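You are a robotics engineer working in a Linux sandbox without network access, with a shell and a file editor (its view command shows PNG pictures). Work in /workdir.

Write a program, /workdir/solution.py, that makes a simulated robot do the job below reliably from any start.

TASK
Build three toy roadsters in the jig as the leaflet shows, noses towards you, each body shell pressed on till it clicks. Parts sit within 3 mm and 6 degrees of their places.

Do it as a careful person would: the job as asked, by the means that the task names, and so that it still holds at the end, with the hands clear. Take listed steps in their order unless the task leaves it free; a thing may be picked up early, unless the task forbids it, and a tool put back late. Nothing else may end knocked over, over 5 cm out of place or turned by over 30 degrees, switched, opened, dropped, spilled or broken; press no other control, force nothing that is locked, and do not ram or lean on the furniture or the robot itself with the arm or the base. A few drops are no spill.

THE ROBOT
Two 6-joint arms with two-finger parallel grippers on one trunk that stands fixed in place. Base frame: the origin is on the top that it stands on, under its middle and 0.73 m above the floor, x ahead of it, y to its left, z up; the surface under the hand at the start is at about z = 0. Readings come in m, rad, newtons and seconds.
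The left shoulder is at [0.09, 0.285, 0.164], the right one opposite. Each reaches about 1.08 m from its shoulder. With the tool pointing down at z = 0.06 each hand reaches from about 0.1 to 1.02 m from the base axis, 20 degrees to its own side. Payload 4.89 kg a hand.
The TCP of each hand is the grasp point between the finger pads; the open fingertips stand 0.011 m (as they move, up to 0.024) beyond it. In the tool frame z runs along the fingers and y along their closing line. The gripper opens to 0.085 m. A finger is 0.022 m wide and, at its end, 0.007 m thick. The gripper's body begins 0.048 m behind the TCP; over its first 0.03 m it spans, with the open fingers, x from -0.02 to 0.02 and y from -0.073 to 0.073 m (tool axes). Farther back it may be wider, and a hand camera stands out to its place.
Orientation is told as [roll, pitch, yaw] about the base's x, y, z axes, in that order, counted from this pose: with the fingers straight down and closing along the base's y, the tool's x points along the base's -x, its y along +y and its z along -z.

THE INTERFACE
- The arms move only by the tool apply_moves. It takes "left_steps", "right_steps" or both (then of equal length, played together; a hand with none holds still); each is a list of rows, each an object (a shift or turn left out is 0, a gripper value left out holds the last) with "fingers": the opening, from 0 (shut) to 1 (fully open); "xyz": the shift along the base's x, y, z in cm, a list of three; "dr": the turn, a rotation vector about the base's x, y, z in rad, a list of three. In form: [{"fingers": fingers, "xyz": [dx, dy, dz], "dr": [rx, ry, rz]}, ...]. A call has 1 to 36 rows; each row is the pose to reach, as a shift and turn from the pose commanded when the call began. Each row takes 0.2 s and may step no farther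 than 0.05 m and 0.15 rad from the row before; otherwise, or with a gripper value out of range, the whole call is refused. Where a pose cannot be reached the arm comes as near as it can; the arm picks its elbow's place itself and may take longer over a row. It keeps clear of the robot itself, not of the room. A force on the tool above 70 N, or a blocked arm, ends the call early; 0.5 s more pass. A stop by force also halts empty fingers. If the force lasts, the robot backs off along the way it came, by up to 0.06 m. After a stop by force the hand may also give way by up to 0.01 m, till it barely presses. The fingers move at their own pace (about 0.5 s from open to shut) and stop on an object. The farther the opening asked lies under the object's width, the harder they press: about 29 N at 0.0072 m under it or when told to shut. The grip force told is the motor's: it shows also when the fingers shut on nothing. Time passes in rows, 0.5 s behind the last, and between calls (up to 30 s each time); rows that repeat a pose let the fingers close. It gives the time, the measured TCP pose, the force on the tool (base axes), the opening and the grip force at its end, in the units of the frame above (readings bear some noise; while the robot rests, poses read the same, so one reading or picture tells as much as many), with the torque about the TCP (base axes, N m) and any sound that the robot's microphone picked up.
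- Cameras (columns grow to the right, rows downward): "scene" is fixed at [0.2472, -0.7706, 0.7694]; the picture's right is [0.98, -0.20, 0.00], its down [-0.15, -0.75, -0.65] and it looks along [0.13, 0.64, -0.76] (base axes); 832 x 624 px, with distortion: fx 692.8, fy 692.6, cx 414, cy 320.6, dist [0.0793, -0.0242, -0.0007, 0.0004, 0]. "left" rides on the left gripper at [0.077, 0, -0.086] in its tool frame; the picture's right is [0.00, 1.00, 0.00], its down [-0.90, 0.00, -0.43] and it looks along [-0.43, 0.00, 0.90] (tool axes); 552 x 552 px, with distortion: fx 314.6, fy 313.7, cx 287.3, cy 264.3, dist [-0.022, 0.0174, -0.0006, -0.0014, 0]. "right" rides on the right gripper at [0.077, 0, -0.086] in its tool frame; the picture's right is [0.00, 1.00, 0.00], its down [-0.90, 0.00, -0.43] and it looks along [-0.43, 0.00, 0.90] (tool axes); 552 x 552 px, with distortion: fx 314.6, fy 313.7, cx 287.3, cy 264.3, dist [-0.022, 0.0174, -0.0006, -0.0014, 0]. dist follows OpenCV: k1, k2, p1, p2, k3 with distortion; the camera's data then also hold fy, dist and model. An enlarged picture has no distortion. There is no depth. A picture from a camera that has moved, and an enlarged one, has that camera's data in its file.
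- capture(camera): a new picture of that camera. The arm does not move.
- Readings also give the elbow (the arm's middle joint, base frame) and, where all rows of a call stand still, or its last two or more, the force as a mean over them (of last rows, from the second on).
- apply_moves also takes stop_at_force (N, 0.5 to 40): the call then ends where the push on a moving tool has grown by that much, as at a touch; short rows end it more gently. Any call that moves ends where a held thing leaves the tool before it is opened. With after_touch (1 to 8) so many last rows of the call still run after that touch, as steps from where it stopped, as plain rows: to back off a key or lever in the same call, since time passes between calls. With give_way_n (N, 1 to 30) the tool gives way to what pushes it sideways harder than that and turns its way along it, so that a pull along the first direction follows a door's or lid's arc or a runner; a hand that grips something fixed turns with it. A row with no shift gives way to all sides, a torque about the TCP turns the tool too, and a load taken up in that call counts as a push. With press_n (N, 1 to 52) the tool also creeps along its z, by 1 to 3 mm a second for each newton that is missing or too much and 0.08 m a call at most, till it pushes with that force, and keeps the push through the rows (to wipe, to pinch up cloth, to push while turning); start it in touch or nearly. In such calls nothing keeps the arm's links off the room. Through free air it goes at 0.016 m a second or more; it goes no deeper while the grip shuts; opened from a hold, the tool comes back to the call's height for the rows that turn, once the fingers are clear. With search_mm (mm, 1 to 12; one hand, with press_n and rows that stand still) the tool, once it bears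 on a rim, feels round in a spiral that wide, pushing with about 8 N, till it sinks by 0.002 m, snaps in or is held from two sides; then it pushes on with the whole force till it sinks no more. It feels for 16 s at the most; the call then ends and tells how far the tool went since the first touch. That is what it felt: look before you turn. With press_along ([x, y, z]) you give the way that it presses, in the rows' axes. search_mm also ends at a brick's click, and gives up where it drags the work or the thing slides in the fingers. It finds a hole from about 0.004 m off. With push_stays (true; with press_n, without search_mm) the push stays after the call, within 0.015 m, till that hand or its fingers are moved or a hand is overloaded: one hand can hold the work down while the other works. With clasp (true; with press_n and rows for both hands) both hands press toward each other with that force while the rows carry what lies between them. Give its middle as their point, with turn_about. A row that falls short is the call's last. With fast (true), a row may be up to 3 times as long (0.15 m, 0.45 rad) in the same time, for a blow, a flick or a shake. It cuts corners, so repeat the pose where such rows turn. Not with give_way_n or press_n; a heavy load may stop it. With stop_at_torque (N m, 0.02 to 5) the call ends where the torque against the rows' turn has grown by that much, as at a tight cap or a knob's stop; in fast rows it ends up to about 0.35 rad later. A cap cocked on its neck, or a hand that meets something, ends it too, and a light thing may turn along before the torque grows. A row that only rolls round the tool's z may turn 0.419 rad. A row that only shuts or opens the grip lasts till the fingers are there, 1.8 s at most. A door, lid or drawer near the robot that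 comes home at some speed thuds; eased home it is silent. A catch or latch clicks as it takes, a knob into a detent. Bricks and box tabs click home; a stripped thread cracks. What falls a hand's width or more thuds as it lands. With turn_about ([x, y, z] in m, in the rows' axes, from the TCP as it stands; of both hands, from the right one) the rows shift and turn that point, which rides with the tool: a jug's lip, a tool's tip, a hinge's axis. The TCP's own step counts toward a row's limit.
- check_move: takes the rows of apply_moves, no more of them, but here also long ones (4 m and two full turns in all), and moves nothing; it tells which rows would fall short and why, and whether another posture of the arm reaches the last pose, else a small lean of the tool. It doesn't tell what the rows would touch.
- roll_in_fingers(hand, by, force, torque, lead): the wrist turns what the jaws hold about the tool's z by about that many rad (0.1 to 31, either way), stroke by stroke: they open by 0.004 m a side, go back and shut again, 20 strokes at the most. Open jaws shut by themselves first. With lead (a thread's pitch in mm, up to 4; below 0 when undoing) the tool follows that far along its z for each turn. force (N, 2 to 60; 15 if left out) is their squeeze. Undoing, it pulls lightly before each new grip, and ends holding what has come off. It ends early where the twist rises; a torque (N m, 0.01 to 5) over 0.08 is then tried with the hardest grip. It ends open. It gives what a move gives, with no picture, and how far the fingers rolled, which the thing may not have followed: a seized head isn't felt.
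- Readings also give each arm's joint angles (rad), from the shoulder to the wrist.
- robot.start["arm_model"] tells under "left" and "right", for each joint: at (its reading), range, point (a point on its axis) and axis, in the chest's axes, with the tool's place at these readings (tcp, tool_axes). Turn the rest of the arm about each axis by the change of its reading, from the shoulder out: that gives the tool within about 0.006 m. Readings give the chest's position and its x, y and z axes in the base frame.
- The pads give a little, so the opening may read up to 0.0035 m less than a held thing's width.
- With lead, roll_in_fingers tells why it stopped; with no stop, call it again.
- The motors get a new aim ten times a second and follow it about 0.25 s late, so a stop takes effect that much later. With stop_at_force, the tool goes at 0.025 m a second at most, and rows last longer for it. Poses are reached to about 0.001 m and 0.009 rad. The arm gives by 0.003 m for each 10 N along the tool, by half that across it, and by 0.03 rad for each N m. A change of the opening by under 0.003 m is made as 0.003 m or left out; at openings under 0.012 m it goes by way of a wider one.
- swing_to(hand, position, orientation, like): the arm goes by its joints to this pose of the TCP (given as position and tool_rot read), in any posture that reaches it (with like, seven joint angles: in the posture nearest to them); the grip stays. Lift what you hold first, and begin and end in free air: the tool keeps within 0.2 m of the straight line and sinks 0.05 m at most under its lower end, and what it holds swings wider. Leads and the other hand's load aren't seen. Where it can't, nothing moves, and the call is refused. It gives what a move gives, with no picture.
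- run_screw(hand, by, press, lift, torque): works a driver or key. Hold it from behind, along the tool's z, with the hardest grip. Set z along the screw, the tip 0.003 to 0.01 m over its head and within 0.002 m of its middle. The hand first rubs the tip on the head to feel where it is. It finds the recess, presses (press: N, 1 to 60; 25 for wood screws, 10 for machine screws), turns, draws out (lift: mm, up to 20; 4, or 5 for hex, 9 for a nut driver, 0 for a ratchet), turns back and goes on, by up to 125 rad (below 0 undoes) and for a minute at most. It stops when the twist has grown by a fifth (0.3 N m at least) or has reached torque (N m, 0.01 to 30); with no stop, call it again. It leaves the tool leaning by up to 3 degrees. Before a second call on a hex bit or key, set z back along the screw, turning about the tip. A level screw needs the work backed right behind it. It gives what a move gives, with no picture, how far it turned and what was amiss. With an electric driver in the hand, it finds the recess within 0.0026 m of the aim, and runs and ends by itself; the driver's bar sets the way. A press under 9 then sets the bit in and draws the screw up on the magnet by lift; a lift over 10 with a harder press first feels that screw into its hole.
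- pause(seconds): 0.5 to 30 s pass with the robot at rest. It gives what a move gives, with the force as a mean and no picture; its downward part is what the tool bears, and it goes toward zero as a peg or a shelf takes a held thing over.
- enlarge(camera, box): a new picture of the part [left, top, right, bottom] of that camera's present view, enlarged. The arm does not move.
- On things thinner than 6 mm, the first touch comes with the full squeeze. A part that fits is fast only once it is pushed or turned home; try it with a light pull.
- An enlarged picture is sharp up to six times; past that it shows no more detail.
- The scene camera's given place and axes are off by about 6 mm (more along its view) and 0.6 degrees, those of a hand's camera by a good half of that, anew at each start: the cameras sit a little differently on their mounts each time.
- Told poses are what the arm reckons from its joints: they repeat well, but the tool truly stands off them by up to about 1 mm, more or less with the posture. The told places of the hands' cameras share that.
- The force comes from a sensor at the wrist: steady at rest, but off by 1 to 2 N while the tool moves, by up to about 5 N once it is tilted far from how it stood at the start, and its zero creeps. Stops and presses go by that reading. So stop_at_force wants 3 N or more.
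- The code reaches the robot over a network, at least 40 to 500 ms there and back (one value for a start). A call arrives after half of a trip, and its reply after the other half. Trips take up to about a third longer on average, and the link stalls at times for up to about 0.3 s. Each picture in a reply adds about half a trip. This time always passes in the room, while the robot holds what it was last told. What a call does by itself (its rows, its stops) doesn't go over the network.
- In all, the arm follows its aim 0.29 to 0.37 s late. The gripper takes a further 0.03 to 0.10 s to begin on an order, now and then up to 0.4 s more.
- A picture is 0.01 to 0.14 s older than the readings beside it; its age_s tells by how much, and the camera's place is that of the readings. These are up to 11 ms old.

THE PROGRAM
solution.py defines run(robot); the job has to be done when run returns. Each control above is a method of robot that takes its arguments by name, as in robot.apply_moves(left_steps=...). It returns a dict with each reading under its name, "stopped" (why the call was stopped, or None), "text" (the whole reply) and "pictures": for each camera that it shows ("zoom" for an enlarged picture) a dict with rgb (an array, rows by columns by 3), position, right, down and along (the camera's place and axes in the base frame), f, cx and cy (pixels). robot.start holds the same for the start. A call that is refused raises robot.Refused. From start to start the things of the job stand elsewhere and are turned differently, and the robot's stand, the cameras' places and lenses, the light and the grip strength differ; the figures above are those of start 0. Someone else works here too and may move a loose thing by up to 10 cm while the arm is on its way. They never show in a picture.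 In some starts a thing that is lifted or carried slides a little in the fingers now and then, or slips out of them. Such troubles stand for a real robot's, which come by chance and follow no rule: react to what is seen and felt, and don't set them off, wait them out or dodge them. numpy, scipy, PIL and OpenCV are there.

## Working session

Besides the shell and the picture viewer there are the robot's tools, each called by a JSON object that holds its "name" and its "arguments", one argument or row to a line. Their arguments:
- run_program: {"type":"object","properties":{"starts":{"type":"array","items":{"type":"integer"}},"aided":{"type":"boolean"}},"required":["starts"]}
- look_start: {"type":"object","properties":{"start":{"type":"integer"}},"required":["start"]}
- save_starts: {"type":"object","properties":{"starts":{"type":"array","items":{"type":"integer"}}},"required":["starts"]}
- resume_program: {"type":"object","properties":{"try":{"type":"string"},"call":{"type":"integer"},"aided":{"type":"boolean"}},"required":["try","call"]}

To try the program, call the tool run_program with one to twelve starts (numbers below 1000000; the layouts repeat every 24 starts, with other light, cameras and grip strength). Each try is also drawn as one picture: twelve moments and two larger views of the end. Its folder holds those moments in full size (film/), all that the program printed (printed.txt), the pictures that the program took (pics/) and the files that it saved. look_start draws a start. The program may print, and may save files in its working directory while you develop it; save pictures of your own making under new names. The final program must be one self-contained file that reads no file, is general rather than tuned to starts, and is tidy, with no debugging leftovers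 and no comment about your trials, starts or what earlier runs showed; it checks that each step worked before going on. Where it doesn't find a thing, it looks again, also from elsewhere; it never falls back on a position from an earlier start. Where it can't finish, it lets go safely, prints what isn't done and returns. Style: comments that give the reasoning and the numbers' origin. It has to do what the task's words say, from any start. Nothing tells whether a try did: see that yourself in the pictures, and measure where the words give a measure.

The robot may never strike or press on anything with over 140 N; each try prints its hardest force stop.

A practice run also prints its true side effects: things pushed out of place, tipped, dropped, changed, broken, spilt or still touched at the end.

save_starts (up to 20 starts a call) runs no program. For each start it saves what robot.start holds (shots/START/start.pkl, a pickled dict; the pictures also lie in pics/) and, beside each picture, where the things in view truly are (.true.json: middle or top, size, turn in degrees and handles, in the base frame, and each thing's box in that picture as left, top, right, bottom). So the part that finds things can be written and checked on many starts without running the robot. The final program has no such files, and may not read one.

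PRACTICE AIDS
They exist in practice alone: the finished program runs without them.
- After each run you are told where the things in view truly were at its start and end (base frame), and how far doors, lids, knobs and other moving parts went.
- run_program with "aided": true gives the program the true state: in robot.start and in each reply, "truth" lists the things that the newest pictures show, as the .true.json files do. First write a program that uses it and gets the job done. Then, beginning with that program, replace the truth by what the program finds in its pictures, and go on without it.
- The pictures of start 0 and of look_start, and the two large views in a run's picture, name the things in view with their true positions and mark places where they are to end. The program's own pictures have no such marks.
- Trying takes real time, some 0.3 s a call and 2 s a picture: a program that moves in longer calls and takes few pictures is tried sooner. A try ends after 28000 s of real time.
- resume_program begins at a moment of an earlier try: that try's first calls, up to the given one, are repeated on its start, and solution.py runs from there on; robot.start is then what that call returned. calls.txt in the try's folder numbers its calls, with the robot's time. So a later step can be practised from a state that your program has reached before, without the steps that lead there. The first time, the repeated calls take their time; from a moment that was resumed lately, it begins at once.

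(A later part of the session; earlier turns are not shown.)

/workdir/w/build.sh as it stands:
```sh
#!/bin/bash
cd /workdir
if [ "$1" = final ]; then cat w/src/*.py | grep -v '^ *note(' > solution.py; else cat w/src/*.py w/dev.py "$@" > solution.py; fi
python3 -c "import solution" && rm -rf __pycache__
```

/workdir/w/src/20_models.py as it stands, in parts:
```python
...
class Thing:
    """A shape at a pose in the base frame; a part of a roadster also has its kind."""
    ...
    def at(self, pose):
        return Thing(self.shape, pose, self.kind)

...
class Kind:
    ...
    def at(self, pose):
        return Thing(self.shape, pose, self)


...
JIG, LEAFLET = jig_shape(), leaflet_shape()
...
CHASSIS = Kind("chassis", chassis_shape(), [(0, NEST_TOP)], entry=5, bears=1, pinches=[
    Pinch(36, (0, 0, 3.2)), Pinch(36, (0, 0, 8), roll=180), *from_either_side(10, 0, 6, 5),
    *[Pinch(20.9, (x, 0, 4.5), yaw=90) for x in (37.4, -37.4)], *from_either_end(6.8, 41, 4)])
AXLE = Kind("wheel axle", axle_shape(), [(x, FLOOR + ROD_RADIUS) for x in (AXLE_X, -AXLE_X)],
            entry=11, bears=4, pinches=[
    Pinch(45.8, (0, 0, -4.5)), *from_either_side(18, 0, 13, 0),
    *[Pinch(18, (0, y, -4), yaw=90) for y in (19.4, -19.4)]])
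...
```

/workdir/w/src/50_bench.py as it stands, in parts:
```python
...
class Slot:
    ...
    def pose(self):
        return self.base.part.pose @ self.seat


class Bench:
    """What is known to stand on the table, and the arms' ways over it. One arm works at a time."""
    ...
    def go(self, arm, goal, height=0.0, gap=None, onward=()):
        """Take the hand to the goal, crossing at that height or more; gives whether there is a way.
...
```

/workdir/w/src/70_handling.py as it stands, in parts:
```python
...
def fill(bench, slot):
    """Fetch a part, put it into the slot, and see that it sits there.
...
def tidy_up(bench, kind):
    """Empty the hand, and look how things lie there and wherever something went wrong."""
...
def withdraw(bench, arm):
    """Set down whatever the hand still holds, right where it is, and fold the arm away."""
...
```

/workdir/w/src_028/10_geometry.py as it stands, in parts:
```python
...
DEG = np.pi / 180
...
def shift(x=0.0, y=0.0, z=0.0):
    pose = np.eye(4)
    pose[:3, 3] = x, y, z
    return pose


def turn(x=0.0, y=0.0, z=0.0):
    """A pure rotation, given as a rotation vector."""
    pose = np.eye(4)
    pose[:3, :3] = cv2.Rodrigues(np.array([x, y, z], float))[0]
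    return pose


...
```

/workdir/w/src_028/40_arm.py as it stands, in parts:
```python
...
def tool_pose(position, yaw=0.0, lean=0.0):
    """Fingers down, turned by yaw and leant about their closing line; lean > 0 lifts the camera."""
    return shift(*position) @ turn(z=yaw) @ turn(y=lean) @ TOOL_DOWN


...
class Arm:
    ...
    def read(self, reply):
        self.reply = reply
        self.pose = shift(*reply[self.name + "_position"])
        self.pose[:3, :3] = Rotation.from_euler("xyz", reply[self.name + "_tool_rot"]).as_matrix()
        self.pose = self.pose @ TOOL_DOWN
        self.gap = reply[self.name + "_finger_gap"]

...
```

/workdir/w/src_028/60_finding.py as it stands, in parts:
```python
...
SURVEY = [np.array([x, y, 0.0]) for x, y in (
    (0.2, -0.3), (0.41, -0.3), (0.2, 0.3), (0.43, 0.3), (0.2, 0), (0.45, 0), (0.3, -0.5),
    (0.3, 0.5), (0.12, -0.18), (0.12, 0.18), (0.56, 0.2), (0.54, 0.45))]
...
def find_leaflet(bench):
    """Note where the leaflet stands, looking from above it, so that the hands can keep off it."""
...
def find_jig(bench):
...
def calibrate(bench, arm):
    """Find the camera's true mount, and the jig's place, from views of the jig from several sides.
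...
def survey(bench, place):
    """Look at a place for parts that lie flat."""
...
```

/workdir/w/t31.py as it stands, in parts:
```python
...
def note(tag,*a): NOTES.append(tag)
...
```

```bash
cd /workdir; cat w/src/60_finding.py
```

```text
# ---------------------------------------------------------------- finding

# Places that together show the table within reach, then the same ground again from between them.
SURVEY = [np.array([x, y, 0.0]) for x, y in (
    (0.2, -0.3), (0.41, -0.3), (0.2, 0.3), (0.43, 0.3), (0.2, 0), (0.45, 0), (0.3, -0.5),
    (0.3, 0.5), (0.12, -0.18), (0.12, 0.18), (0.56, 0.2), (0.54, 0.45))]
SURE = 0.45         # the merit that true parts reach in a survey, and clutter does not
BY_CHANCE = 0.35    # among the parts in the jig, this much of any contour lies on some edge


def find_large(view, shape, step, screens):
    """The best match of a large thing that faces the robot within 45 degrees, or None."""
    poses = [turn(z=angle) for angle in np.arange(-45 * DEG, 45 * DEG, step / shape.radius)]
    found = []
    for _, pose in scan(view, shape, poses, step, screens, 2)[:8]:
        thing = Thing(shape, pose)
        # The camera's mount is not yet known, which shows as an error in height and tilt.
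        doubt = spread(8, 8, 8, 1, 1, 3)
        thing.pose = align([view], [thing], pose, doubt, (6, 5, 4, 3, 2, 1.5), screens) @ pose
        # Two edges of a wall fit a corner of the leaflet well, so it counts how much of it is seen.
        thing.merit = view.support([thing], screens) * min(1.0, 1.5 * view.share(thing, screens))
        found.append(thing)
    return max((thing for thing in found if thing.merit > SURE), key=MERIT, default=None)


def find_leaflet(bench):
    """Note where the leaflet stands, looking from above it, so that the hands can keep off it."""
    for arm in bench.arms:
        arm.move(raised(arm.aim, OVER_ALL))
    for (y, lean), arm in itertools.product(((0.25, -10), (0.12, -20), (0.4, -5)), bench.arms):
        if bench.go(arm, tool_pose((0.3, y * arm.side, 0.38), 0, lean * DEG), OVER_ALL, WIDE_OPEN):
            view = arm.look()
            leaflet = find_large(view, LEAFLET, 8 * MM, bench.fixtures)
            note("leaflet", view, [t for t in [leaflet] if t], leaflet and (leaflet.merit, six(leaflet.pose)))
            if leaflet:
                # The margin is for the camera's mount, which is not yet calibrated.
                bench.fixtures.append(Thing(leaflet_shape(margin=8), leaflet.pose))
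                return
    raise Trouble("the leaflet is not in sight, so the hands cannot be kept off it")


def find_jig(bench):
    for place in (MIDDLE, *SURVEY):
        view = bench.view_of(place)
        jig = view and find_large(view, JIG, 4 * MM, bench.fixtures)
        if jig:
            note("jig", view, [jig], jig.merit, six(jig.pose))
            bench.root.part = jig
            return
    raise Trouble("the jig is not in sight")


def calibrate(bench, arm):
    """Find the camera's true mount, and the jig's place, from views of the jig from several sides.

    The told mount is up to a centimetre off, and the parts have less than 1 mm of play.
    """
    bench.make_way(arm)
    jig = bench.jig
    guess = np.concatenate([np.zeros(6), jig.pose[:2, 3], [heading(jig.pose)]])
    doubt = np.concatenate([spread(3, 3, 6, 0.4, 0.4, 0.4), [5 * MM, 5 * MM, DEG]])
    sightings = []

    def unpack(x):
        return arm.told_mount @ nudge(x[:6]), shift(*x[6:8]) @ turn(z=x[8])

    def misses(x):
        mount, pose = unpack(x)
        errors = [(view.pixels(apply(inverse(view.hand.pose @ mount) @ pose, points)) - pixels)
                  / view.scale(jig.middle) / MM for view, points, pixels in sightings]
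        return np.concatenate([np.concatenate(errors).ravel(), (x - guess) / doubt])

    # Turning the hand tells the mount's error from the jig's; the last three are spares.
    for yaw, lean, distance in ((0, 20, 0.24), (0, -10, 0.17), (90, 0, 0.19), (170, 0, 0.18),
                                (130, 15, 0.22), (50, 10, 0.2), (-30, 0, 0.2)):
        if not bench.face(arm, jig.middle, distance, (lean, lean + 15), (yaw, yaw - 30)):
            continue
        view = arm.look(apply(jig.pose, grid(0.06, 0.1, 0.02)))
        poses = [shift(*depth * MM * view.camera[:3, 2]) @ turned(jig.pose, angle * DEG)
                 for depth in range(-20, 21, 4) for angle in (-1, 0, 1)]
        seen = best_fit([view], jig, poses, grid(0.016, 0.016, 2 * MM), 2.5 * MM,
                        spread(6, 6, 6, 2, 2, 2))
        note("calibrate", view, [seen])
        if seen.merit > 0.7:
            points = view.outline([seen])[0][::5]
            sightings.append((view, apply(inverse(seen.pose), points), view.project(points)))
            arm.mount, jig.pose = unpack(least_squares(misses, guess, x_scale=MM).x)
        if len(sightings) == 4:
            bench.jig_seen_by[arm] = jig.pose
            note("mount", None, [], arm.name, six(inverse(arm.told_mount) @ arm.mount), six(jig.pose), np.sqrt(np.mean(least_squares(misses, guess, x_scale=MM).fun ** 2)))
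            return
    raise Trouble(f"the {arm.name} camera does not see the jig from enough sides")


def refit_assembly(bench, view, nest=None, screens=()):
    """Move the jig and all in it to where this view sees them, then one roadster within its nest.

    The jig is screwed down, but the arm's errors vary with its posture, and a chassis has 0.6 mm
    of play.
    """
    def refit(things, doubt, screens):
        motion = align([view], things, things[0].pose, doubt, (2, 1.5, 1, 0.7, 0.6), screens)
        for thing in things:
            thing.pose = motion @ thing.pose

    back = bench.jig_seen_by[bench.at_work] @ inverse(bench.jig.pose)
    for thing in bench.assembly:
        thing.pose = back @ thing.pose
    refit(bench.assembly, spread(0.6, 0.6, 0.4, 0.05, 0.05, 0.2), screens)
    if bench.roadster(nest):
        refit(bench.roadster(nest), spread(0.7, 0.4, 0.01, 0.01, 0.01, 0.5), [bench.jig, *screens])


def refit_lying(view, part, reach, screens):
    """A part that lies flat, as it fits best near where it is believed to be, either way round."""
    round_ = part.kind is AXLE
    poses = [turned(part.pose, (angle + flip) * DEG)
             for angle in np.linspace(-7.5, 7.5, 7) for flip in ((0,) if round_ else (0, 180))]
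    doubt = spread(3, 3, 3, 2, 0.01, 4) if round_ else spread(3, 3, 1, 0.5, 0.5, 4)
    return best_fit([view], part, poses, grid(reach, reach, 1.2 * MM), 1.2 * MM, doubt, screens, 5)


def refit_askew(views, part, screens):
    """The same for a part that may lean on something, at any height."""
    round_ = part.kind is AXLE
    ray, middle = unit(part.middle - views[0].eye), shift(*part.shape.middle)
    angles = (-7 * DEG, 0, 7 * DEG)
    poses = [part.pose @ middle @ turn(*tip) @ inverse(middle)
             for tip in itertools.product(angles, (0,) if round_ else angles, angles)]
    shifts = np.concatenate([grid(0.006, 0.006, 1.5 * MM) + depth * MM * ray
                             for depth in range(-6, 7, 3)])
    doubt = spread(5, 5, 5, 8, 0.01 if round_ else 8, 8)
    poses = [pose for _, pose in best_matches(views, part.shape, poses, shifts, 1.5 * MM, 4)]
    return best_fit(views, part, poses, IN_PLACE, 1.5 * MM, doubt, screens, 3)


def right_way_round(view, part, screens):
    """The part, or the part turned end for end if that is better backed where the two differ.

    Only the bevels and the bumper tell a chassis's nose, which is a tenth of its contour.
    """
    if part.kind is AXLE:
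        return part
    other = best_fit([view], part, [part.pose @ turn(z=np.pi)], grid(0.004, 0.004, MM), MM,
                     spread(3, 3, 3, 3, 3, 3), screens, 2)
    contours = [view.outline([fit], screens) for fit in (part, other)]
    pixels = [view.project(points) for points, _, _ in contours]
    apart = cdist(*pixels) > MM * view.scale(part.middle)
    backings = [view.backing(*(column[own] for column in contour), least=8)
                for contour, own in zip(contours, (apart.all(1), apart.all(0)))]
    return other if backings[1] > backings[0] + 0.15 and other.merit > part.merit - 0.02 else part


def parts_in(view, kind, screens):
    """The likely parts of a kind that stand upright on the table (or lie in the rack) in a view."""
    lying = shift(z=(WHEEL_RADIUS + RACK_FLOOR) * MM) if kind is AXLE else np.eye(4)
    poses = [turn(z=angle * DEG) @ lying for angle in range(0, 180 if kind is AXLE else 360, 6)]
    tried = []
    for score, pose in scan(view, kind.shape, poses, 3 * MM, screens, 3 * len(kind.seats))[:24]:
        if score > 0.22 and all(np.linalg.norm(pose[:3, 3] - place) > 7 * MM for place in tried):
            tried.append(pose[:3, 3])
            part = refit_lying(view, kind.at(pose), 0.01, screens)
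            # An axle's few edges also fit a piece of any larger part fairly well.
            part.merit -= 0.1 * (kind is AXLE)
            if part.merit > SURE and view.share(part, screens) > 0.4:
                yield part


def lies_flat(part):
    """Whether the part stands upright on the table or in the rack."""
    return tilt(part.pose) < 3 * DEG and part.bottom < (RACK_FLOOR + 3) * MM


def near(one, other):
    return np.linalg.norm(one.middle - other.middle) < one.shape.radius + other.shape.radius


def overlap(one, other):
    """Whether two things take up the same room, more than a touch would explain."""
    return near(one, other) and any(
        (a.distance(b.points) < 0).mean() > 0.1
        or np.linalg.norm(a.middle - b.middle) < 0.006 and a.kind is b.kind
        for a, b in ((one, other), (other, one)))


def take_stock(bench, found):
    """Keep the best of the old and new matches, as many of each kind as are not yet in the jig."""
    wanted, kept = bench.wanted, []
    for part in sorted(bench.loose + found, key=MERIT, reverse=True):
        # A fit may be 2 mm too low. A shell is hollow, and may have other parts within it.
        lifted = part.at(shift(z=2 * MM) @ part.pose)
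        solid = [thing for thing in bench.assembly
                 if part.kind is not SHELL or thing.kind in (None, SHELL)]
        if wanted[part.kind] and not (any(overlap(part, other) for other in kept)
                                      or any(overlap(lifted, other) for other in solid)):
            wanted[part.kind] -= 1
            kept.append(part)
    bench.loose = kept


def survey(bench, place):
    """Look at a place for parts that lie flat."""
    view = bench.view_of(place)
    if view:
        screens = bench.fixtures + bench.assembly
        for part in bench.loose:
            # What should be found again counts for little if it is not.
            if lies_flat(part) and view.share(part, screens) > 0.8:
                part.merit *= 0.7
        take_stock(bench, [part for kind in bench.wanted for part in parts_in(view, kind, screens)])
        note("survey", view, bench.loose, " ".join(f"{p.kind.name[-4:]}{p.merit:.2f}" for p in bench.loose))


def attitudes(kind, yaws, pitches, rolls):
    """Poses of a part about its middle, from angles in degrees."""
    centred = shift(*-kind.shape.middle)
    return [turn(z=yaw * DEG) @ turn(y=pitch * DEG) @ turn(x=roll * DEG) @ centred
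            for yaw, pitch, roll in itertools.product(yaws, pitches, rolls)]


def stray_sites(view, kind, place):
    """Middles and turns (degrees) of what looks most like such a part within 0.12 m of a place."""
    poses = attitudes(kind, range(0, 180, 5), (0,), range(0, 360, 30))
    # Its lowest corner is taken to be 8 mm up, between the table and the nests.
    poses = [shift(z=0.008 - kind.at(pose).bottom) @ pose for pose in poses]
    tiles = place + grid(TILE / 2, TILE / 2, TILE / 2)[[0, 2, 6, 8]]
    sites = []
    for _, pose in scan(view, kind.shape, poses, 3 * MM, (), 60, tiles):
        middle, yaw = kind.at(pose).middle, np.arctan2(pose[1, 0], pose[0, 0]) / DEG
        if all(np.linalg.norm(middle - other) > 0.015 or 20 < (yaw - angle) % 180 < 160
               for other, angle in sites):
            sites.append((middle, yaw))
    return sites[:7]


def stray_at(views, kind, middle, yaw):
    """The better fits of a part at a site, of those on each of its sides and either way round."""
    round_ = kind is AXLE
    # The second view tells how far up the first one's ray it is, as high as a roadster's top.
    rise = (views[0].eye - middle) / (views[0].eye - middle)[2]
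    shifts = np.concatenate([grid(0.003, 0.003, 0.003) + height * MM * rise
                             for height in range(0, 37, 3)])
    doubt = spread(5, 5, 5, 10, 0.01 if round_ else 10, 10)
    fits = []
    for flip, side in itertools.product((0,) if round_ else (0, 180), (0, 90, 180, 270)):
        poses = attitudes(kind, yaw + flip + np.array([-4, 0, 4]),
                          (0,) if round_ else range(-24, 25, 12), range(side - 36, side + 37, 18))
        poses = [shift(*middle - (middle[2] + kind.at(pose).bottom) * rise) @ pose
                 for pose in poses]
        fits.append(best_fit(views, kind.at(poses[0]), poses, shifts, 3 * MM, doubt, count=2))
    fits = [fit for fit in fits if fit.bottom > -5 * MM]
    return [fit for fit in fits if fit.merit > max(0.3, max(map(MERIT, fits)) - 0.2)]


def rolled_up(axle):
    """An axle is the same however it has rolled; this gives the one with its z most nearly up."""
    up = axle.pose[2, :3]
    return axle.at(axle.pose @ turn(y=np.arctan2(up[0], up[2])))


def refit_stray(views, part, known):
    """The part as it fits both views best, with a merit that is wary of the clutter around it."""
    screens = [thing for thing in known if near(part, thing)]
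    part = refit_askew(views, rolled_up(part) if part.kind is AXLE else part, screens)
    part.merit *= min(1.0, 0.4 + min(view.share(part, screens) for view in views))
    # A part on its back shows little but its outline, and so fits an upright one fairly well.
    part.merit -= 0.1 * (tilt(part.pose) > 120 * DEG)
    if screens:
        seen_through = np.mean([view.transparency(part, screens) for view in views])
        part.merit -= max(0.0, seen_through - BY_CHANCE)
    return part


def is_borne(part, things):
    """Whether the part lies on the table, on the rack or on one of the things."""
    gaps = [a.distance(b.points).min() for thing in things if near(part, thing)
            for a, b in ((part, thing), (thing, part))]
    return part.bottom > -3 * MM and (part.bottom < 12 * MM or min(gaps, default=1.0) < 4 * MM)


def find_strays(bench, views, kind, place):
    """Note the parts of a kind that two views of a place show, however they lie."""
    known = bench.assembly + [part for part in bench.loose if part.kind is not kind]
    for view in views:
        view.explained = view.project(view.outline(known)[0])
    # A part may also have dropped straight into a seat.
    seated = [kind.at(slot.pose) for slot in bench.slots
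              if slot.kind is kind and slot.base.part and not slot.part]
    likely = [part for part in bench.loose + seated if part.kind is kind
              and all(view.share(part, bench.fixtures) > 0.7 for view in views)]
    guesses = [part for site in stray_sites(views[0], kind, place)
               for part in stray_at(views, kind, *site)]
    fits = [refit_stray(views, part, known) for part in likely + guesses]
    found = [part for part in fits
             if part.merit > SURE and is_borne(part, bench.assembly + bench.loose)]
    note("stray0", views[0], likely + known, len(likely))
    note("stray", views[1], sorted(found, key=MERIT)[::-1][:1] + known, kind.name, place / MM, *[x for p in sorted(found, key=MERIT)[::-1][:1] for x in (p.merit, six(p.pose))])
    bench.loose = [part for part in bench.loose if part not in likely]
    take_stock(bench, found)


def recount(bench, views):
    """Empty the slots whose parts have been knocked out, and give them.

    Only the top part of each roadster is checked: while it is in, so are those under it.
    """
    emptied = []
    for slot in reversed(bench.slots):
        if slot.part and bench.roadster(slot.nest)[-1].kind is slot.kind:
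            screens = bench.around(slot.part)
            seen = best_fit(views, slot.part, [slot.part.pose], grid(0.002, 0.003, MM), MM,
                            spread(1, 1, 0.5, 1, 1, 2), screens)
            if all(view.share(seen, screens) > 0.5 and view.support([seen], screens) < BY_CHANCE
                   for view in views):
                note("KNOCKED", views[0], [slot.part], slot)
                slot.part = None
                emptied.append(slot)
    return emptied


def seek_strays(bench, kind, place):
    """Look closely, from above and from 30 degrees aside, where a part may have fallen."""
    views = [bench.view_of(place, 0.24, leans) for leans in ((15, 22, 8), (-15, 45, -25))]
    if all(views):
        refit_assembly(bench, views[-1])
        find_strays(bench, views, kind, place)
        emptied = recount(bench, views)
        for other in bench.wanted - collections.Counter(part.kind for part in bench.loose):
            if other is not kind:
                find_strays(bench, views, other, place)
        if emptied:
            raise Trouble(f"the {emptied[-1]} has been knocked out of its seat")
```

```bash
cd /workdir; cat w/src/70_handling.py; cat w/dev.py
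```

```text
# ---------------------------------------------------------------- picking up

HOVER = 0.07    # this far above its grip, a part is in the middle of the hand's picture
SEEN = 0.55     # from close by, a true fit has a support of 0.65 to 0.9; one 1 mm off has less
# In a tight place the fingers may go aside, stop short, and open less beyond the part's width (mm).
LEEWAYS = list(itertools.product((0, 7, -7), (0, 2, 3.5, 5), (12, 8, 5)))

Grip = collections.namedtuple("Grip", "cost arm part pinch hold gap")


def holds_of(pinch):
    """The tool's poses on the part for a pinch: either way round, at several leans."""
    for flip, lean in itertools.product((0, np.pi), (0, 10, 20, 30, 42, 57, -12, -25, -40)):
        if pinch.lean is None or abs(lean * np.cos(flip) - pinch.lean) < 10:
            # A leaning pad's lower corner, 11 mm from its middle, takes the place of its tip.
            yield (pinch.frame @ shift(z=11 * MM * abs(np.sin(lean * DEG))) @ turn(z=flip)
                   @ turn(y=lean * DEG) @ TOOL_DOWN @ shift(z=-tip_reach(pinch.width)))


def grips(bench, part, seat=None):
    """The ways to hold a part that leave room where it lies: to put it into a seat, or else any."""
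    neighbours = [thing for thing in bench.loose + bench.assembly if thing is not part]
    pinches = part.kind.pinches if seat is None else part.kind.pinches[:1]
    leeways = LEEWAYS if seat is None else LEEWAYS[:6]
    for pinch in pinches:
        for arm, hold in itertools.product(bench.arms, holds_of(pinch)):
            poses = [pose @ hold for pose in (part.pose, seat) if pose is not None]
            slant = max(tilt(pose @ TOOL_DOWN) for pose in poses)
            room = min(bench.room(arm, backed(pose, back), pinch.width + 12 * MM).min()
                       for pose in poses for back in (0, HOVER))
            if slant > 62 * DEG or room < 0:
                continue
            if pinch.slant:
                slant = tilt(inverse(pinch.frame) @ hold @ TOOL_DOWN)
            for aside, short, spare in leeways:
                gap, eased = pinch.width + spare * MM, hold @ shift(aside * MM, 0, -short * MM)
                if aside and pinch.lean is not None:
                    break
                if finger_room(part.pose @ eased, gap, neighbours) > MM:
                    # The right slant counts most; then room to spare, a short reach, the same arm.
                    cost = (abs(slant - pinch.slant) / (10 * DEG) + 100 * max(0.02 - room, 0)
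                            + abs(aside) / 3 + short + (12 - spare) / 4
                            + 2 * np.linalg.norm(part.middle - arm.base) + 0.5 * arm.resting
                            + 0.1 * abs(heading(poses[-1])) - 2 * part.merit)
                    yield Grip(cost, arm, part, pinch, eased, gap)
                    break


def reach_for(bench, slot):
    """Bring a hand over the part that is best taken for the slot; gives the grip, or None.

    Whatever has fallen on the jig comes first, since it is in the way.
    """
    def cost(grip):
        """A grip that has been tried, and has left the part where it was, gives way to others."""
        changes = [difference(grip.part.pose @ grip.hold, pose) for pose in slot.tried]
        repeats = sum((np.abs(change) < spread(6, 6, 6, 6, 6, 6)).all() for change in changes)
        return grip.cost + 3 * repeats

    fallen = [part for part in bench.loose
              if bench.jig.distance(part.corners * (1, 1, 0)).min() < MM]
    fitting = [part for part in bench.loose if part.kind is slot.kind]
    for parts, seat in (([part for part in fallen if part in fitting], slot.pose), (fallen, None),
                        (fitting, slot.pose), (fitting, None)):
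        options = [grip for part in parts for grip in grips(bench, part, seat)]
        note("NOGRIP", None, [], *[six(p.pose) for p in parts]) if parts and seat is None and not options else 0
        for grip in sorted(options, key=cost)[:10]:
            bench.make_way(grip.arm)
            pose = grip.part.pose @ grip.hold
            note("grip", None, [], grip.arm.name, grip.cost, "pinch", grip.part.kind.pinches.index(grip.pinch), six(inverse(grip.pinch.frame) @ grip.hold @ TOOL_DOWN)[3:], grip.gap / MM, six(grip.part.pose))
            if bench.go(grip.arm, backed(pose, HOVER), gap=grip.gap, onward=[pose]):
                return grip
    return None


def surroundings(part, margin):
    return np.concatenate([part.corners + offset for offset in grid(margin, margin, margin)])


def search_on(bench, slot):
    """Look at one more place: first all over the table for parts that lie flat, then for any."""
    nests = [other.pose[:3, 3] * (1, 1, 0) for other in bench.slots if other.kind is CHASSIS]
    searches = [functools.partial(survey, bench, place) for place in SURVEY]
    searches += [functools.partial(seek_strays, bench, slot.kind, place)
                 for place in nests + SURVEY]
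    if slot.searched == len(searches):
        raise Impasse(f"no {slot.kind.name} is to be found within reach")
    slot.searched += 1
    searches[slot.searched - 1]()


def close_in(bench, slot):
    """Get a hand over a part for the slot, and see from close by just how that lies."""
    for _ in range(4):
        while (grip := reach_for(bench, slot)) is None:
            search_on(bench, slot)
        part, screens = grip.part, bench.around(grip.part)
        view = grip.arm.look(surroundings(part, 0.012))
        fits = [refit_lying(view, part, 0.012, screens)] if tilt(part.pose) < 3 * DEG else []
        if not fits or fits[0].merit < 0.65:
            fits.append(refit_askew([view], part, screens))
        seen = right_way_round(view, max(fits, key=MERIT), screens)
        note("locate", view, [seen, *[t for t in screens if t.kind or t.shape is JIG]], part.kind.name, six(seen.pose), six(inverse(part.pose) @ seen.pose))
        if seen.merit < SEEN:
            bench.loose.remove(part)
            raise Trouble(f"the {part.kind.name} is not where it was seen")
        change = np.linalg.norm(seen.corners - part.corners, axis=1).max()
        part.pose, part.merit = seen.pose, seen.merit
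        # The grip was chosen for the old pose: it stands if little has changed and there is room.
        neighbours = [thing for thing in bench.loose + bench.assembly if thing is not part]
        if change < 8 * MM and finger_room(part.pose @ grip.hold, grip.gap, neighbours) > 0.3 * MM:
            return grip
    raise Trouble(f"the {slot.kind.name} looks different each time")


def pick(bench, grip):
    """Close the fingers on the part that the hand hovers over, and see that they have it."""
    _, arm, part, pinch, hold, _ = grip
    kind, pose = part.kind, part.pose @ hold
    arm.move(backed(pose, 0.03))
    if arm.feel(pose, 6, pace=3 * MM) and np.linalg.norm(difference(arm.pose, pose)[:3]) > 3 * MM:
        arm.move(backed(arm.aim, 0.05))
        raise Trouble(f"the fingers met something beside the {kind.name}")
    arm.grip(pinch.width)
    note("closed", None, [], arm.gap / MM, six(inverse(pose) @ arm.pose), arm.reply[arm.name + "_ft_force"], arm.reply[arm.name + "_gripper_force"])
    # The closing fingers centre the part and square it; only x, z and pitch stay as they were.
    miss = inverse(arm.pose) @ pose
    miss = shift(miss[0, 3], 0, miss[2, 3]) @ turn(y=rotation_vector(miss)[1])
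    arm.load = kind.at(miss @ inverse(hold))
    if pinch is SHELL.pinches[0]:
        arm.load.shape = shell_shape(round(arm.gap / pinch.width, 2))
    # A part that is only to be laid down again need not sit exactly.
    if not (arm.holds and (pinch is not kind.pinches[0]
                           or refit_load(arm, arm.look(part.corners), bench.around(part)))):
        arm.release()
        raise Trouble(f"the fingers did not get hold of the {kind.name} as planned")
    bench.loose.remove(part)
    draw_out(bench, arm)


def draw_out(bench, arm):
    """If an arm's base or shoulder overhangs the load, first draw it out low over the table."""
    def covered(pose):
        lifted = clear_of_parts(arm, pose)
        points = arm.carried(lifted).points
        return (bench.room(arm, lifted, arm.gap).min() < 0
                or any(collar.distance(points).min() < 0.022 for collar in bench.collars))

    def free(pose):
        load = arm.carried(pose)
        gaps = [part.distance(load.points).min() for part in bench.loose if near(load, part)]
        return min([finger_room(pose, arm.gap, bench.loose)] + gaps) > MM

    if covered(arm.aim):
        start = shift(z=3 * MM) @ arm.aim
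        for offset in sorted(grid(0.09, 0.09, 0.007), key=np.linalg.norm):
            goal = shift(*offset) @ start
            rows = arm.line(start, goal, 5 * MM)
            if (not covered(goal) and bench.room(arm, goal, arm.gap).min() > 0
                    and all(map(free, rows)) and arm.reaches(rows)):
                note("draw out", None, [], offset / MM)
                arm.move(start)
                arm.feel(goal, 8, pace=4 * MM)
                return


def refit_load(arm, view, screens=()):
    """See how the load sits in the fingers, where it may slide or tip; gives whether it is seen."""
    part, tool = arm.carried(view.hand.pose), view.hand.pose
    # The pads hold it about 6 mm behind their tips.
    pivot = tool @ shift(z=tip_reach(arm.gap) - 6 * MM)
    # An axle that is held by its ends turns without showing it.
    spins = part.kind is AXLE and arm.width == AXLE.pinches[0].width
    poses = [pivot @ turn(y=pitch * DEG) @ inverse(pivot) @ part.pose
             for pitch in ((0,) if spins else range(-44, 45, 2))]
    shifts = grid(0.012, 0.008, 0.8 * MM)[:, [0, 2, 1]] @ tool[:3, :3].T
    pitch = 0.01 if spins else 1
    stayed = best_fit([view], part, [part.pose], IN_PLACE, 0.8 * MM,
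                      spread(0.4, 0.5, 0.3, 0.7, pitch, 0.7), screens, frame=pivot)
    poses = [pose for _, pose in best_matches([view], part.shape, poses, shifts, 0.8 * MM, 8)]
    slid = best_fit([view], part, poses, IN_PLACE, 0.8 * MM, spread(3, 0.7, 3, 1.5, 4 * pitch, 1.5),
                    screens, 8, pivot)
    seen = slid if slid.merit > stayed.merit + 0.04 else stayed
    note("held", view, [seen], "SLID" if seen is slid else "stayed", stayed.merit, six(inverse(part.pose) @ stayed.pose), slid.merit, six(inverse(part.pose) @ slid.pose), arm.gap / MM)
    if seen.merit > SEEN:
        arm.load.pose = inverse(tool) @ seen.pose
    return seen.merit > SEEN


def free_spots(bench, radius, start):
    """Places on the table between the arms with that much room around them, nearest first."""
    spots = MIDDLE + (0.05, 0, 0) + grid(0.12, 0.24, 0.03)
    things = [bench.jig] + bench.fixtures + bench.loose + bench.rack
    room = np.min([thing.distance(spots + (0, 0, 0.005)) for thing in things], axis=0)
    lack = np.maximum(radius - room, 0)
    return spots[np.argsort(50 * lack + np.linalg.norm(spots - start, axis=1))][:5]


def layings(arm):
    """The tool's attitudes, with an opening for each, in which the load may be let go; best first.

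    A part tips upright from 54 degrees on its side, or from 72 on its end: between the fingers,
    which open wide for it. One that cannot be turned that far is laid down as it was taken.
    """
    for angle in range(0, 73, 6):
        gap = WIDE_OPEN if angle > 30 else None
        for sign in (1, -1) if angle else (1,):
            yield turn(y=sign * angle * DEG) @ inverse(arm.load.pose), gap
            if 0 < angle <= 54:
                yield turn(x=sign * angle * DEG) @ inverse(arm.load.pose), None
    yield shift(*-arm.carried(arm.aim).middle) @ arm.aim, None


def set_down(arm):
    """Lower the load till it bears on whatever is right under it, and let go."""
    arm.feel(shift(z=-arm.carried(arm.aim).bottom) @ arm.aim, 4)
    arm.release()


def lay_down(bench, arm):
    """Lay the load on a free spot of the table, as nearly upright as the hand can turn it there.

    Gives the spot. With no way to any, the load is left where it is, for another grip.
    """
    load = arm.carried(arm.aim)
    spots = free_spots(bench, load.shape.radius + 0.03, load.middle)
    for pose, gap in layings(arm):
        gap = gap or arm.width + 14 * MM
        lowest, fingers = arm.carried(pose).bottom, finger_room(pose, gap, [])
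        # A hand that reaches under the part leaves it that far to fall.
        if lowest - fingers > 6 * MM:
            continue
        for spot, angle in itertools.product(spots, (0, 45, -45, 90, -90, 135, -135, 180)):
            goal = (shift(*spot[:2], -min(lowest, fingers - MM))
                    @ turn(z=heading(arm.aim) - heading(pose) + angle * DEG) @ pose)
            if (all(bench.room(arm, backed(goal, back), gap).min() > 0 for back in (0, 0.05))
                    and finger_room(goal, gap, bench.loose + bench.assembly + bench.rack) > 0
                    and bench.go(arm, shift(z=0.02) @ goal, onward=[goal])):
                arm.feel(goal, 5)
                note("laid", None, [], six(arm.carried(arm.pose).pose), tilt(arm.carried(arm.pose).pose) / DEG, 'hand', tilt(arm.pose @ TOOL_DOWN) / DEG)
                arm.release(gap)
                return spot
    note("NOLAY", None, [], six(load.pose))
    set_down(arm)
    return load.middle * (1, 1, 0)


# ---------------------------------------------------------------- putting in

def line_up(bench, arm, slot):
    """Bring the load over its seat, seeing both in one picture."""
    name = slot.kind.name
    for _ in range(4):
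        goal = slot.pose @ inverse(arm.load.pose)
        if finger_room(goal, arm.gap, bench.assembly) < -0.8 * MM:
            raise Trouble(f"the {name} has slid so that the fingers would be in its way")
        over = shift(z=OVER_PARTS - arm.carried(goal).bottom) @ goal
        if not bench.go(arm, over, onward=[goal]):
            raise Trouble(f"there is no way to the jig with the {name}")
        view = arm.look(np.concatenate([arm.carried(arm.pose).corners,
                                        apply(slot.pose, grid(0.04, 0.04, 0.04))]))
        if not refit_load(arm, view):
            raise Trouble(f"the {name} is not in the fingers as it was taken")
        part = arm.carried(view.hand.pose)
        refit_assembly(bench, view, slot.nest, [part])
        note("over", view, [part, slot.base.part, *[t for t in bench.assembly if t is not slot.base.part]], six(inverse(slot.pose) @ part.pose), 'jig', six(inverse(bench.jig_seen_by[arm]) @ bench.jig.pose))
        change = difference(slot.pose @ inverse(arm.load.pose), goal)
        if (np.abs(change) < spread(3, 3, 2, 3, 3, 3)).all():
            return
    raise Trouble(f"the {name} keeps sliding in the fingers")


def rock_in(bench, arm, goal):
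    """Rock the load along its nest, about the tool pose `goal`, with a light push down.

    A chassis that is 1 mm off stays with one end on a stop. That lifts its middle by only 0.9 mm,
    too little to be felt or seen for sure. Once it is in, the arm gives by 2 mm under 13 N.
    """
    arm.follow([shift(*x * MM * bench.jig.pose[:2, 0], -MM) @ goal
                for x in np.repeat((-2, 2.4, 0), 3)])


def insert(bench, arm, slot):
    """Lower the load into its seat. If it bears too high up, lift it and aim a little aside."""
    for again, x in enumerate((0, 0, 0.8, -0.8)):
        line_up(bench, arm, slot)
        goal = slot.pose @ shift(x * MM) @ inverse(arm.load.pose)
        # An axle's thin rod must not be pressed on the floor: it is let go 2 mm short, in its slot.
        depth = 2 * MM if slot.kind is AXLE else -1.5 * MM
        if not arm.feel(shift(z=slot.kind.entry) @ goal, 6, pace=5 * MM):
            arm.feel(shift(z=depth) @ goal, 6, pace=1.5 * MM)
        miss = inverse(slot.pose) @ arm.carried(arm.pose).pose
        note("touch", None, [], six(miss), arm.reply[arm.name + "_ft_force"], bool(arm.reply["stopped"]), arm.gap / MM)
        if miss[2, 3] < slot.kind.bears:
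            if slot.kind is CHASSIS:
                rock_in(bench, arm, slot.pose @ inverse(arm.load.pose))
                note("rocked", None, [], six(inverse(slot.pose) @ arm.carried(arm.pose).pose), arm.reply[arm.name + "_ft_force"])
            return
        if again and miss[2, 3] > min(slot.kind.entry, 13 * MM):    # no rim of a seat stands higher
            raise Trouble(f"something is in the way of the {slot}")
    raise Trouble(f"the {slot} does not go in")


def press_home(arm, clicks):
    """Press down, harder each time, till one more click is heard; push fits take 6 to 24 N."""
    for force in (18, 27, 36, 48):
        if arm.clicks == clicks:
            arm.follow([arm.aim] * 10, press_n=force, press_along=[0, 0, -1])
            note("press", None, [], force, six(arm.pose @ TOOL_DOWN), arm.reply[arm.name + "_ft_force"], arm.reply.get("heard"), arm.gap / MM)
    return arm.clicks > clicks


def out_of_nest(chassis, offset=1.4, angle=1.5):
    """Whether the chassis in that slot is off by more mm or degrees than its play explains."""
    miss = difference(chassis.part.pose, chassis.pose)
    return np.linalg.norm(miss[:2]) > offset * MM or np.linalg.norm(miss[3:]) > angle * DEG


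def renest(bench, arm, chassis):
    """Lift the roadster that the hand holds by its shell back into its chassis's slot."""
    back = chassis.pose @ inverse(chassis.part.pose)
    home = back @ arm.pose
    note("RENEST", None, [], six(inverse(chassis.pose) @ chassis.part.pose))
    # An arm that still bears down has given by 0.3 mm for each newton. The stops are 1.8 mm high.
    give = 0.3 * MM * max(arm.reply[arm.name + "_ft_force"][2], 0.0)
    arm.move(shift(z=give + 3 * MM) @ arm.aim)
    note("lifted", None, [], difference(arm.pose, home)[:3] / MM, arm.reply[arm.name + "_ft_force"])
    arm.move(shift(z=3 * MM) @ home)
    arm.feel(shift(z=-1.5 * MM) @ home, 6)
    rock_in(bench, arm, home)
    for part in bench.roadster(chassis.nest):
        part.pose = back @ part.pose


def look_at_seat(bench, arm, slot):
    """The part as it fits best in or just over the slot."""
    part = slot.kind.at(slot.pose)
    view = arm.look(np.concatenate([part.corners, apply(slot.pose, grid(0.06, 0.06, 0.06))]))
    refit_assembly(bench, view, slot.nest, [part])
    shifts = np.concatenate([grid(0.004, 0.003, MM) + (0, 0, z * MM) for z in range(10)])
    doubt = spread(2, 1, 1, 2, 0.01 if slot.kind is AXLE else 2, 2)
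    screens = bench.around(part)
    seated = best_fit([view], part, [slot.pose], grid(0.002, 0.002, MM), MM,
                      doubt * (1, 1, 0.4, 1, 1, 1), screens)
    proud = best_fit([view], part, [slot.pose], shifts, MM, doubt, screens)
    # A fit may stray along the line of sight, but no part can be lower than its seat.
    better = proud.merit > seated.merit + 0.04 and proud.pose[2, 3] > slot.pose[2, 3] - MM
    part = right_way_round(view, proud if better else seated, screens)
    note("seated", view, [part, *bench.assembly], str(slot), six(inverse(slot.pose) @ part.pose), 'jig', six(inverse(bench.jig_seen_by[arm]) @ bench.jig.pose))
    return part


def fill(bench, slot):
    """Fetch a part, put it into the slot, and see that it sits there.

    A part that cannot be put in the way it had to be taken stays in the hand, to be laid down.
    """
    grip = close_in(bench, slot)
    slot.tried.append(grip.part.pose @ grip.hold)
    pick(bench, grip)
    slot.searched = 0
    if grip.pinch is not slot.kind.pinches[0]:
        return
    arm, clicks = grip.arm, grip.arm.clicks
    insert(bench, arm, slot)
    if slot.kind is SHELL:
        if not press_home(arm, clicks):
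            slot.fault = "was not heard to click"
        elif out_of_nest(slot.base):
            renest(bench, arm, slot.base)
    arm.release()
    part = look_at_seat(bench, arm, slot)
    miss = difference(part.pose, slot.pose)
    # A seated part is within its play. A shell is fast by now, and is judged with its roadster.
    seated = part.merit > SEEN and (np.abs(miss) < spread(1.2, 1.6, 1.5, 2.3, 2, 4)).all()
    if not seated and slot.kind is not SHELL:
        raise Trouble(f"the {slot} is not in its seat")
    slot.part = part.at(displaced(slot.pose, seated * miss * (1, 1, 0, 0, 0, 1)))


# ---------------------------------------------------------------- the job

ATTEMPTS = 16   # for one part; then the job is given up


def get_bearings(bench):
    find_leaflet(bench)
    find_jig(bench)
    for arm in bench.arms:
        calibrate(bench, arm)
        for place in SURVEY[:4]:
            if place[1] * arm.side > 0:
                survey(bench, place)
    bench.rack = [part.at(part.pose) for part in bench.loose if part.kind is AXLE]


def tidy_up(bench, kind):
    """Empty the hand, and look how things lie there and wherever something went wrong."""
    if bench.at_work.load:
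        bench.unseen.append(lay_down(bench, bench.at_work))
    while bench.unseen:
        place = bench.unseen.pop()
        survey(bench, place)
        seek_strays(bench, kind, place)


def build(bench):
    """Fill the slots in the leaflet's order."""
    while slot := next((slot for slot in bench.slots if not slot.part), None):
        if slot.attempts == ATTEMPTS:
            raise Impasse(f"the {slot} failed {ATTEMPTS} times")
        slot.attempts += 1
        try:
            tidy_up(bench, slot.kind)
            fill(bench, slot)
        except Trouble as trouble:
            note("TROUBLE", None, [], slot, trouble)
            print(f"Trying again: {trouble}.")
            bench.unseen.append(bench.at_work.pose[:3, 3] * (1, 1, 0))


def look_over(bench, shells):
    """See where the finished roadsters stand, by the shells in these slots."""
    arm = bench.at_work
    if not bench.face(arm, bench.jig.middle, 0.24):
        raise Trouble("the finished roadsters cannot be looked at")
    view = arm.look(bench.jig.corners)
    refit_assembly(bench, view)
    for slot in shells:
        seen = refit_lying(view, slot.part, 0.01, bench.around(slot.part))
        motion = seen.pose @ inverse(slot.pose)
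        note("final", view, [seen], difference(seen.pose, slot.base.pose @ slot.seat) / spread(1, 1, 1, 1, 1, 1))
        if seen.merit < SEEN or abs(heading(motion)) > 20 * DEG:
            slot.fault = "is not seen in its place"
            continue
        for part in bench.roadster(slot.nest):
            part.pose = motion @ part.pose
        slot.part = seen


def set_back(bench, shell):
    """Grip a finished roadster by the shell in that slot, and put it back into its nest."""
    options = sorted(grips(bench, shell.part, shell.pose), key=lambda grip: grip.cost)
    for _, arm, part, pinch, hold, gap in options[:10]:
        bench.make_way(arm)
        pose = part.pose @ hold
        if bench.go(arm, backed(pose, 0.03), gap=gap, onward=[pose]):
            if not arm.feel(pose, 6, pace=3 * MM):
                arm.grip(pinch.width)
                if arm.holds:
                    renest(bench, arm, shell.base)
            arm.release(gap)
            return


def inspect(bench):
    """Set back any roadster that has been pushed, and note those off by 3 mm or 6 degrees still."""
    shells = [slot for slot in bench.slots if slot.kind is SHELL]
    look_over(bench, shells)
    for slot in 2 * shells:
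        if not slot.fault and out_of_nest(slot.base):
            set_back(bench, slot)
            look_over(bench, shells)
    for slot in shells:
        if out_of_nest(slot.base, offset=3, angle=6):
            slot.fault = "is not in its place"


def withdraw(bench, arm):
    """Set down whatever the hand still holds, right where it is, and fold the arm away."""
    try:
        if arm.load:
            set_down(arm)
        bench.park(arm)
    except Trouble as trouble:
        print(f"The {arm.name} arm stays where it is: {trouble}.")


def run(robot):
    bench = Bench(robot)
    try:
        get_bearings(bench)
        build(bench)
        inspect(bench)
    except (Trouble, Impasse, robot.Refused) as reason:
        print(f"Stopped: {reason}.")
    withdraw(bench, bench.at_work)
    undone = [f"the {slot} {slot.fault or 'is not in'}" for slot in bench.slots
              if slot.fault or not slot.part]
    print("Not done: " + "; ".join(undone) + "." if undone else "Three roadsters stand in the jig.")


import pickle, time
np.set_printoptions(suppress=True, precision=2, linewidth=200)
_LOG = []
_print = print
def say(*a):
    with open('notes.txt', 'a') as f: _print(*a, file=f)
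_T0 = time.time()
_STATE = dict(truth=None, clock=0, calls=0)
def six(p):
    return np.concatenate([p[:3, 3] / MM, rotation_vector(p) / DEG])
def _fmt(r):
    if isinstance(r, np.ndarray): return '[' + ' '.join('%.1f' % v for v in r.ravel()) + ']'
    return '%.2f' % r if isinstance(r, float) else str(r)
def note(tag, view, things, *rest):
    n = len(_LOG)
    sup = [round(float(view.support([t], [o for o in things if o is not t])), 2) for t in things[:2]] if view is not None and tag != 'survey' else ''
    tr = ''
    if view is not None and view.truth and things and things[0].kind and tag != 'survey':
        c = [t for t in view.truth if things[0].kind.name in t['name']]
        if c:
            t = min(c, key=lambda t: np.linalg.norm(t['centre'] - things[0].middle))
            tr = f"TRUE {[round(v * 1000) for v in t['centre']]} y{wrap((t['yaw'] + 90) * DEG) / DEG:.0f} t{t.get('tilt')}"
    say(f"[{n} c{_STATE['calls']} {_STATE['clock']:.0f}s] {tag}", sup, *map(_fmt, rest), tr)
    entry = dict(tag=tag, things=[(t.kind.name if t.kind else 'jig' if t.shape is JIG else 'leaflet', t.pose.copy()) for t in things])
    if view is not None:
        entry.update(f=view.f, centre=view.centre, tool=view.hand.pose, camera=view.camera, gap=view.gap, pic=view.pic, truth=view.truth)
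    _LOG.append(entry)
_look = Arm.look
_PICS = [0]
def _look2(self, *a, **k):
    v = _look(self, *a, **k)
    v.gap, v.pic, v.truth = self.gap, _PICS[0], _STATE['truth']
    _PICS[0] += 1
    return v
Arm.look = _look2
class _Robot:
    def __init__(s, r): s.r = r; s.start = r.start; s.Refused = r.Refused
    def __getattr__(s, name):
        def call(**k):
            _STATE['calls'] += 1
            reply = getattr(s.r, name)(**k)
            _STATE['clock'] = reply.get('clock') or _STATE['clock']
            if name == 'enlarge': _STATE['truth'] = reply.get('truth')
            if name == 'check_move' and 'fall short' in reply['text']: say('  check:', reply['text'][:160].replace('\n', ' '))
            return reply
        return call
_run = run
def run(robot):
    try:
        _run(_Robot(robot))
    finally:
        pickle.dump(_LOG, open('log.pkl', 'wb'))
        print(f"END {_STATE['clock']:.0f}s sim, {time.time() - _T0:.0f}s real")
```

```bash
cd /workdir; python3 - <<'E'
import pickle
s=pickle.load(open('shots/0/start.pkl','rb')) if __import__('os').path.exists('shots/0/start.pkl') else None
print(s and (s['arm_model']['left']['point'][0], s['arm_model']['right']['point'][0], s['chest position']))
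E
cat > w/exp_base.py <<'E'


def _run(robot):
    robot.start.setdefault('pictures', {})
    for n in ('left', 'right'):
        if n not in robot.start['pictures']:
            robot.start['pictures'][n] = robot.capture(camera=n)['pictures'][n]
    robot.start.setdefault('arm_model', {'left': {'point': [[.06, .42, 0]]}, 'right': {'point': [[.06, -.42, 0]]}})
    bench = Bench(robot)
    bench.at_work = min(bench.arms, key=lambda a: a.resting)
    try:
        a = bench.at_work
        if not bench.go(a, tool_pose((.35, .1 * a.side, .33))): print('no way out')
        find_leaflet(bench)
        find_jig(bench)
        for arm in bench.arms:
            calibrate(bench, arm)
        for slot in bench.slots[:2]: slot.part = CHASSIS.at(slot.pose)
        for place in SURVEY[:4]: survey(bench, place)
        bench.rack = [part.at(part.pose) for part in bench.loose if part.kind is AXLE]
        slot = bench.slots[2]
        while not slot.part and slot.attempts < 8:
            slot.attempts += 1
            try:
                tidy_up(bench, slot.kind)
                fill(bench, slot)
            except Trouble as trouble:
                note("TROUBLE", None, [], slot, trouble)
                print(f"Trying again: {trouble}.")
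                bench.unseen.append(bench.at_work.pose[:3, 3] * (1, 1, 0))
    except (Trouble, Impasse) as e:
        print('Stopped', e)
    withdraw(bench, bench.at_work)
E
w/build.sh w/exp_base.py
```

```text
([0.06, 0.42, 0.0], [0.06, -0.42, 0.0], [0.0, -0.0001, 0.1641])
```

{"name": "resume_program", "arguments": {
  "try": "028_start115",
  "call": 121,
  "aided": true
}}

```text
start 115: the program ran to its end; ended at 395 s after 39 calls; force stops 0; side effects: none; picture: runs/033_start115/film.png
truly, at the start (base frame, m): roadster chassis middle [0.188, 0.196, 0.007], turned -84.0 degrees; wheel axle middle [0.484, 0.342, 0.013], turned -26.0 degrees; wheel axle middle [0.47, 0.313, 0.013], turned -26.0 degrees; seat tub middle [0.292, -0.174, 0.013], turned -13.0 degrees; roadster chassis middle [0.141, 0.278, 0.007], turned -93.0 degrees; wheel axle middle [0.456, 0.284, 0.013], turned -26.0 degrees; wheel axle middle [0.442, 0.255, 0.013], turned -26.0 degrees; seat tub middle [0.337, -0.357, 0.013], turned 18.0 degrees; roadster chassis middle [0.212, 0.379, 0.007], turned -74.0 degrees; wheel axle middle [0.428, 0.227, 0.013], turned -26.0 degrees; wheel axle middle [0.414, 0.198, 0.013], turned -26.0 degrees; seat tub middle [0.25, -0.423, 0.013], turned -110.0 degrees; body shell middle [0.141, -0.174, 0.015], turned -78.0 degrees; body shell middle [0.267, -0.259, 0.015], turned -90.0 degrees; body shell middle [0.213, -0.341, 0.015], turned -99.0 degrees; roadster leaflet middle [0.538, -0.255, 0.133], turned -102.0 degrees
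truly, at the end (base frame, m): roadster chassis middle [0.281, -0.068, 0.021], turned -90.0 degrees; wheel axle middle [0.484, 0.342, 0.013], turned -26.0 degrees; wheel axle middle [0.47, 0.313, 0.013], turned -26.0 degrees; seat tub middle [0.292, -0.174, 0.013], turned -13.0 degrees; roadster chassis middle [0.1, 0.353, 0.007], turned -87.0 degrees; wheel axle middle [0.456, 0.284, 0.013], turned -26.0 degrees; wheel axle middle [0.442, 0.255, 0.013], turned -26.0 degrees; seat tub middle [0.337, -0.357, 0.013], turned 18.0 degrees; roadster chassis middle [0.282, 0.02, 0.021], turned -90.0 degrees; wheel axle middle [0.428, 0.227, 0.013], turned -26.0 degrees; wheel axle middle [0.414, 0.198, 0.013], turned -26.0 degrees; seat tub middle [0.25, -0.423, 0.013], turned -110.0 degrees; body shell middle [0.141, -0.174, 0.015], turned -78.0 degrees; body shell middle [0.267, -0.259, 0.015], turned -90.0 degrees; body shell middle [0.213, -0.341, 0.015], turned -99.0 degrees
Stopped the right camera does not see the jig from enough sides
END 395s sim, 405s real
```

```bash
cd /workdir; grep -E "mount|leaflet" runs/032_start115/notes.txt; python3 - <<'E'
import pickle, numpy as np
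L=pickle.load(open('runs/032_start115/log.pkl','rb'))
np.set_printoptions(suppress=True,precision=6)
seen=[]
for e in L:
    if e['tag'] in('survey',):
        m=np.linalg.inv(e['tool'])@e['camera']
        print(e['tag'], m[:3,3])
        seen.append(m)
pickle.dump(seen, open('w/mounts115.pkl','wb'))
E
```

```text
[0 c5 5s] leaflet [0.79] (np.float64(0.7935327531403036), array([ 439.03, -234.88,   -1.5 ,    0.06,   -1.47,  -11.42])) 
[6 c24 40s] mount  right [1.8 5.0 2.6 -0.0 -0.4 0.4] [281.5 20.5 0.0 0.0 0.0 -0.4] 0.16 
[13 c44 100s] mount  left [-2.1 3.4 -1.5 0.1 0.0 -0.2] [282.1 20.2 0.0 0.0 0.0 -0.0] 0.13 
survey [ 0.071336  0.001794 -0.085841]
survey [ 0.071336  0.001794 -0.085841]
survey [ 0.074606 -0.002137 -0.088788]
survey [ 0.074606 -0.002137 -0.088788]
```

```bash
cd /workdir; python3 - <<'E'
import pickle, numpy as np, re
m=pickle.load(open('w/mounts115.pkl','rb'))
s=open('w/exp_base.py').read()
s=s.replace("""        find_jig(bench)
        for arm in bench.arms:
            calibrate(bench, arm)
""", f"""        bench.arms[0].mount = np.array({m[0].tolist()})
        bench.arms[1].mount = np.array({m[2].tolist()})
        bench.jig_seen_by = {{bench.arms[0]: shift(.2815, .0205) @ turn(z=-.4 * DEG), bench.arms[1]: shift(.2821, .0202)}}
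        bench.root.part = Thing(JIG, shift(.2821, .0202))
""")
open('w/exp_base.py','w').write(s)
E
w/build.sh w/exp_base.py
```

```text
(no output)
```

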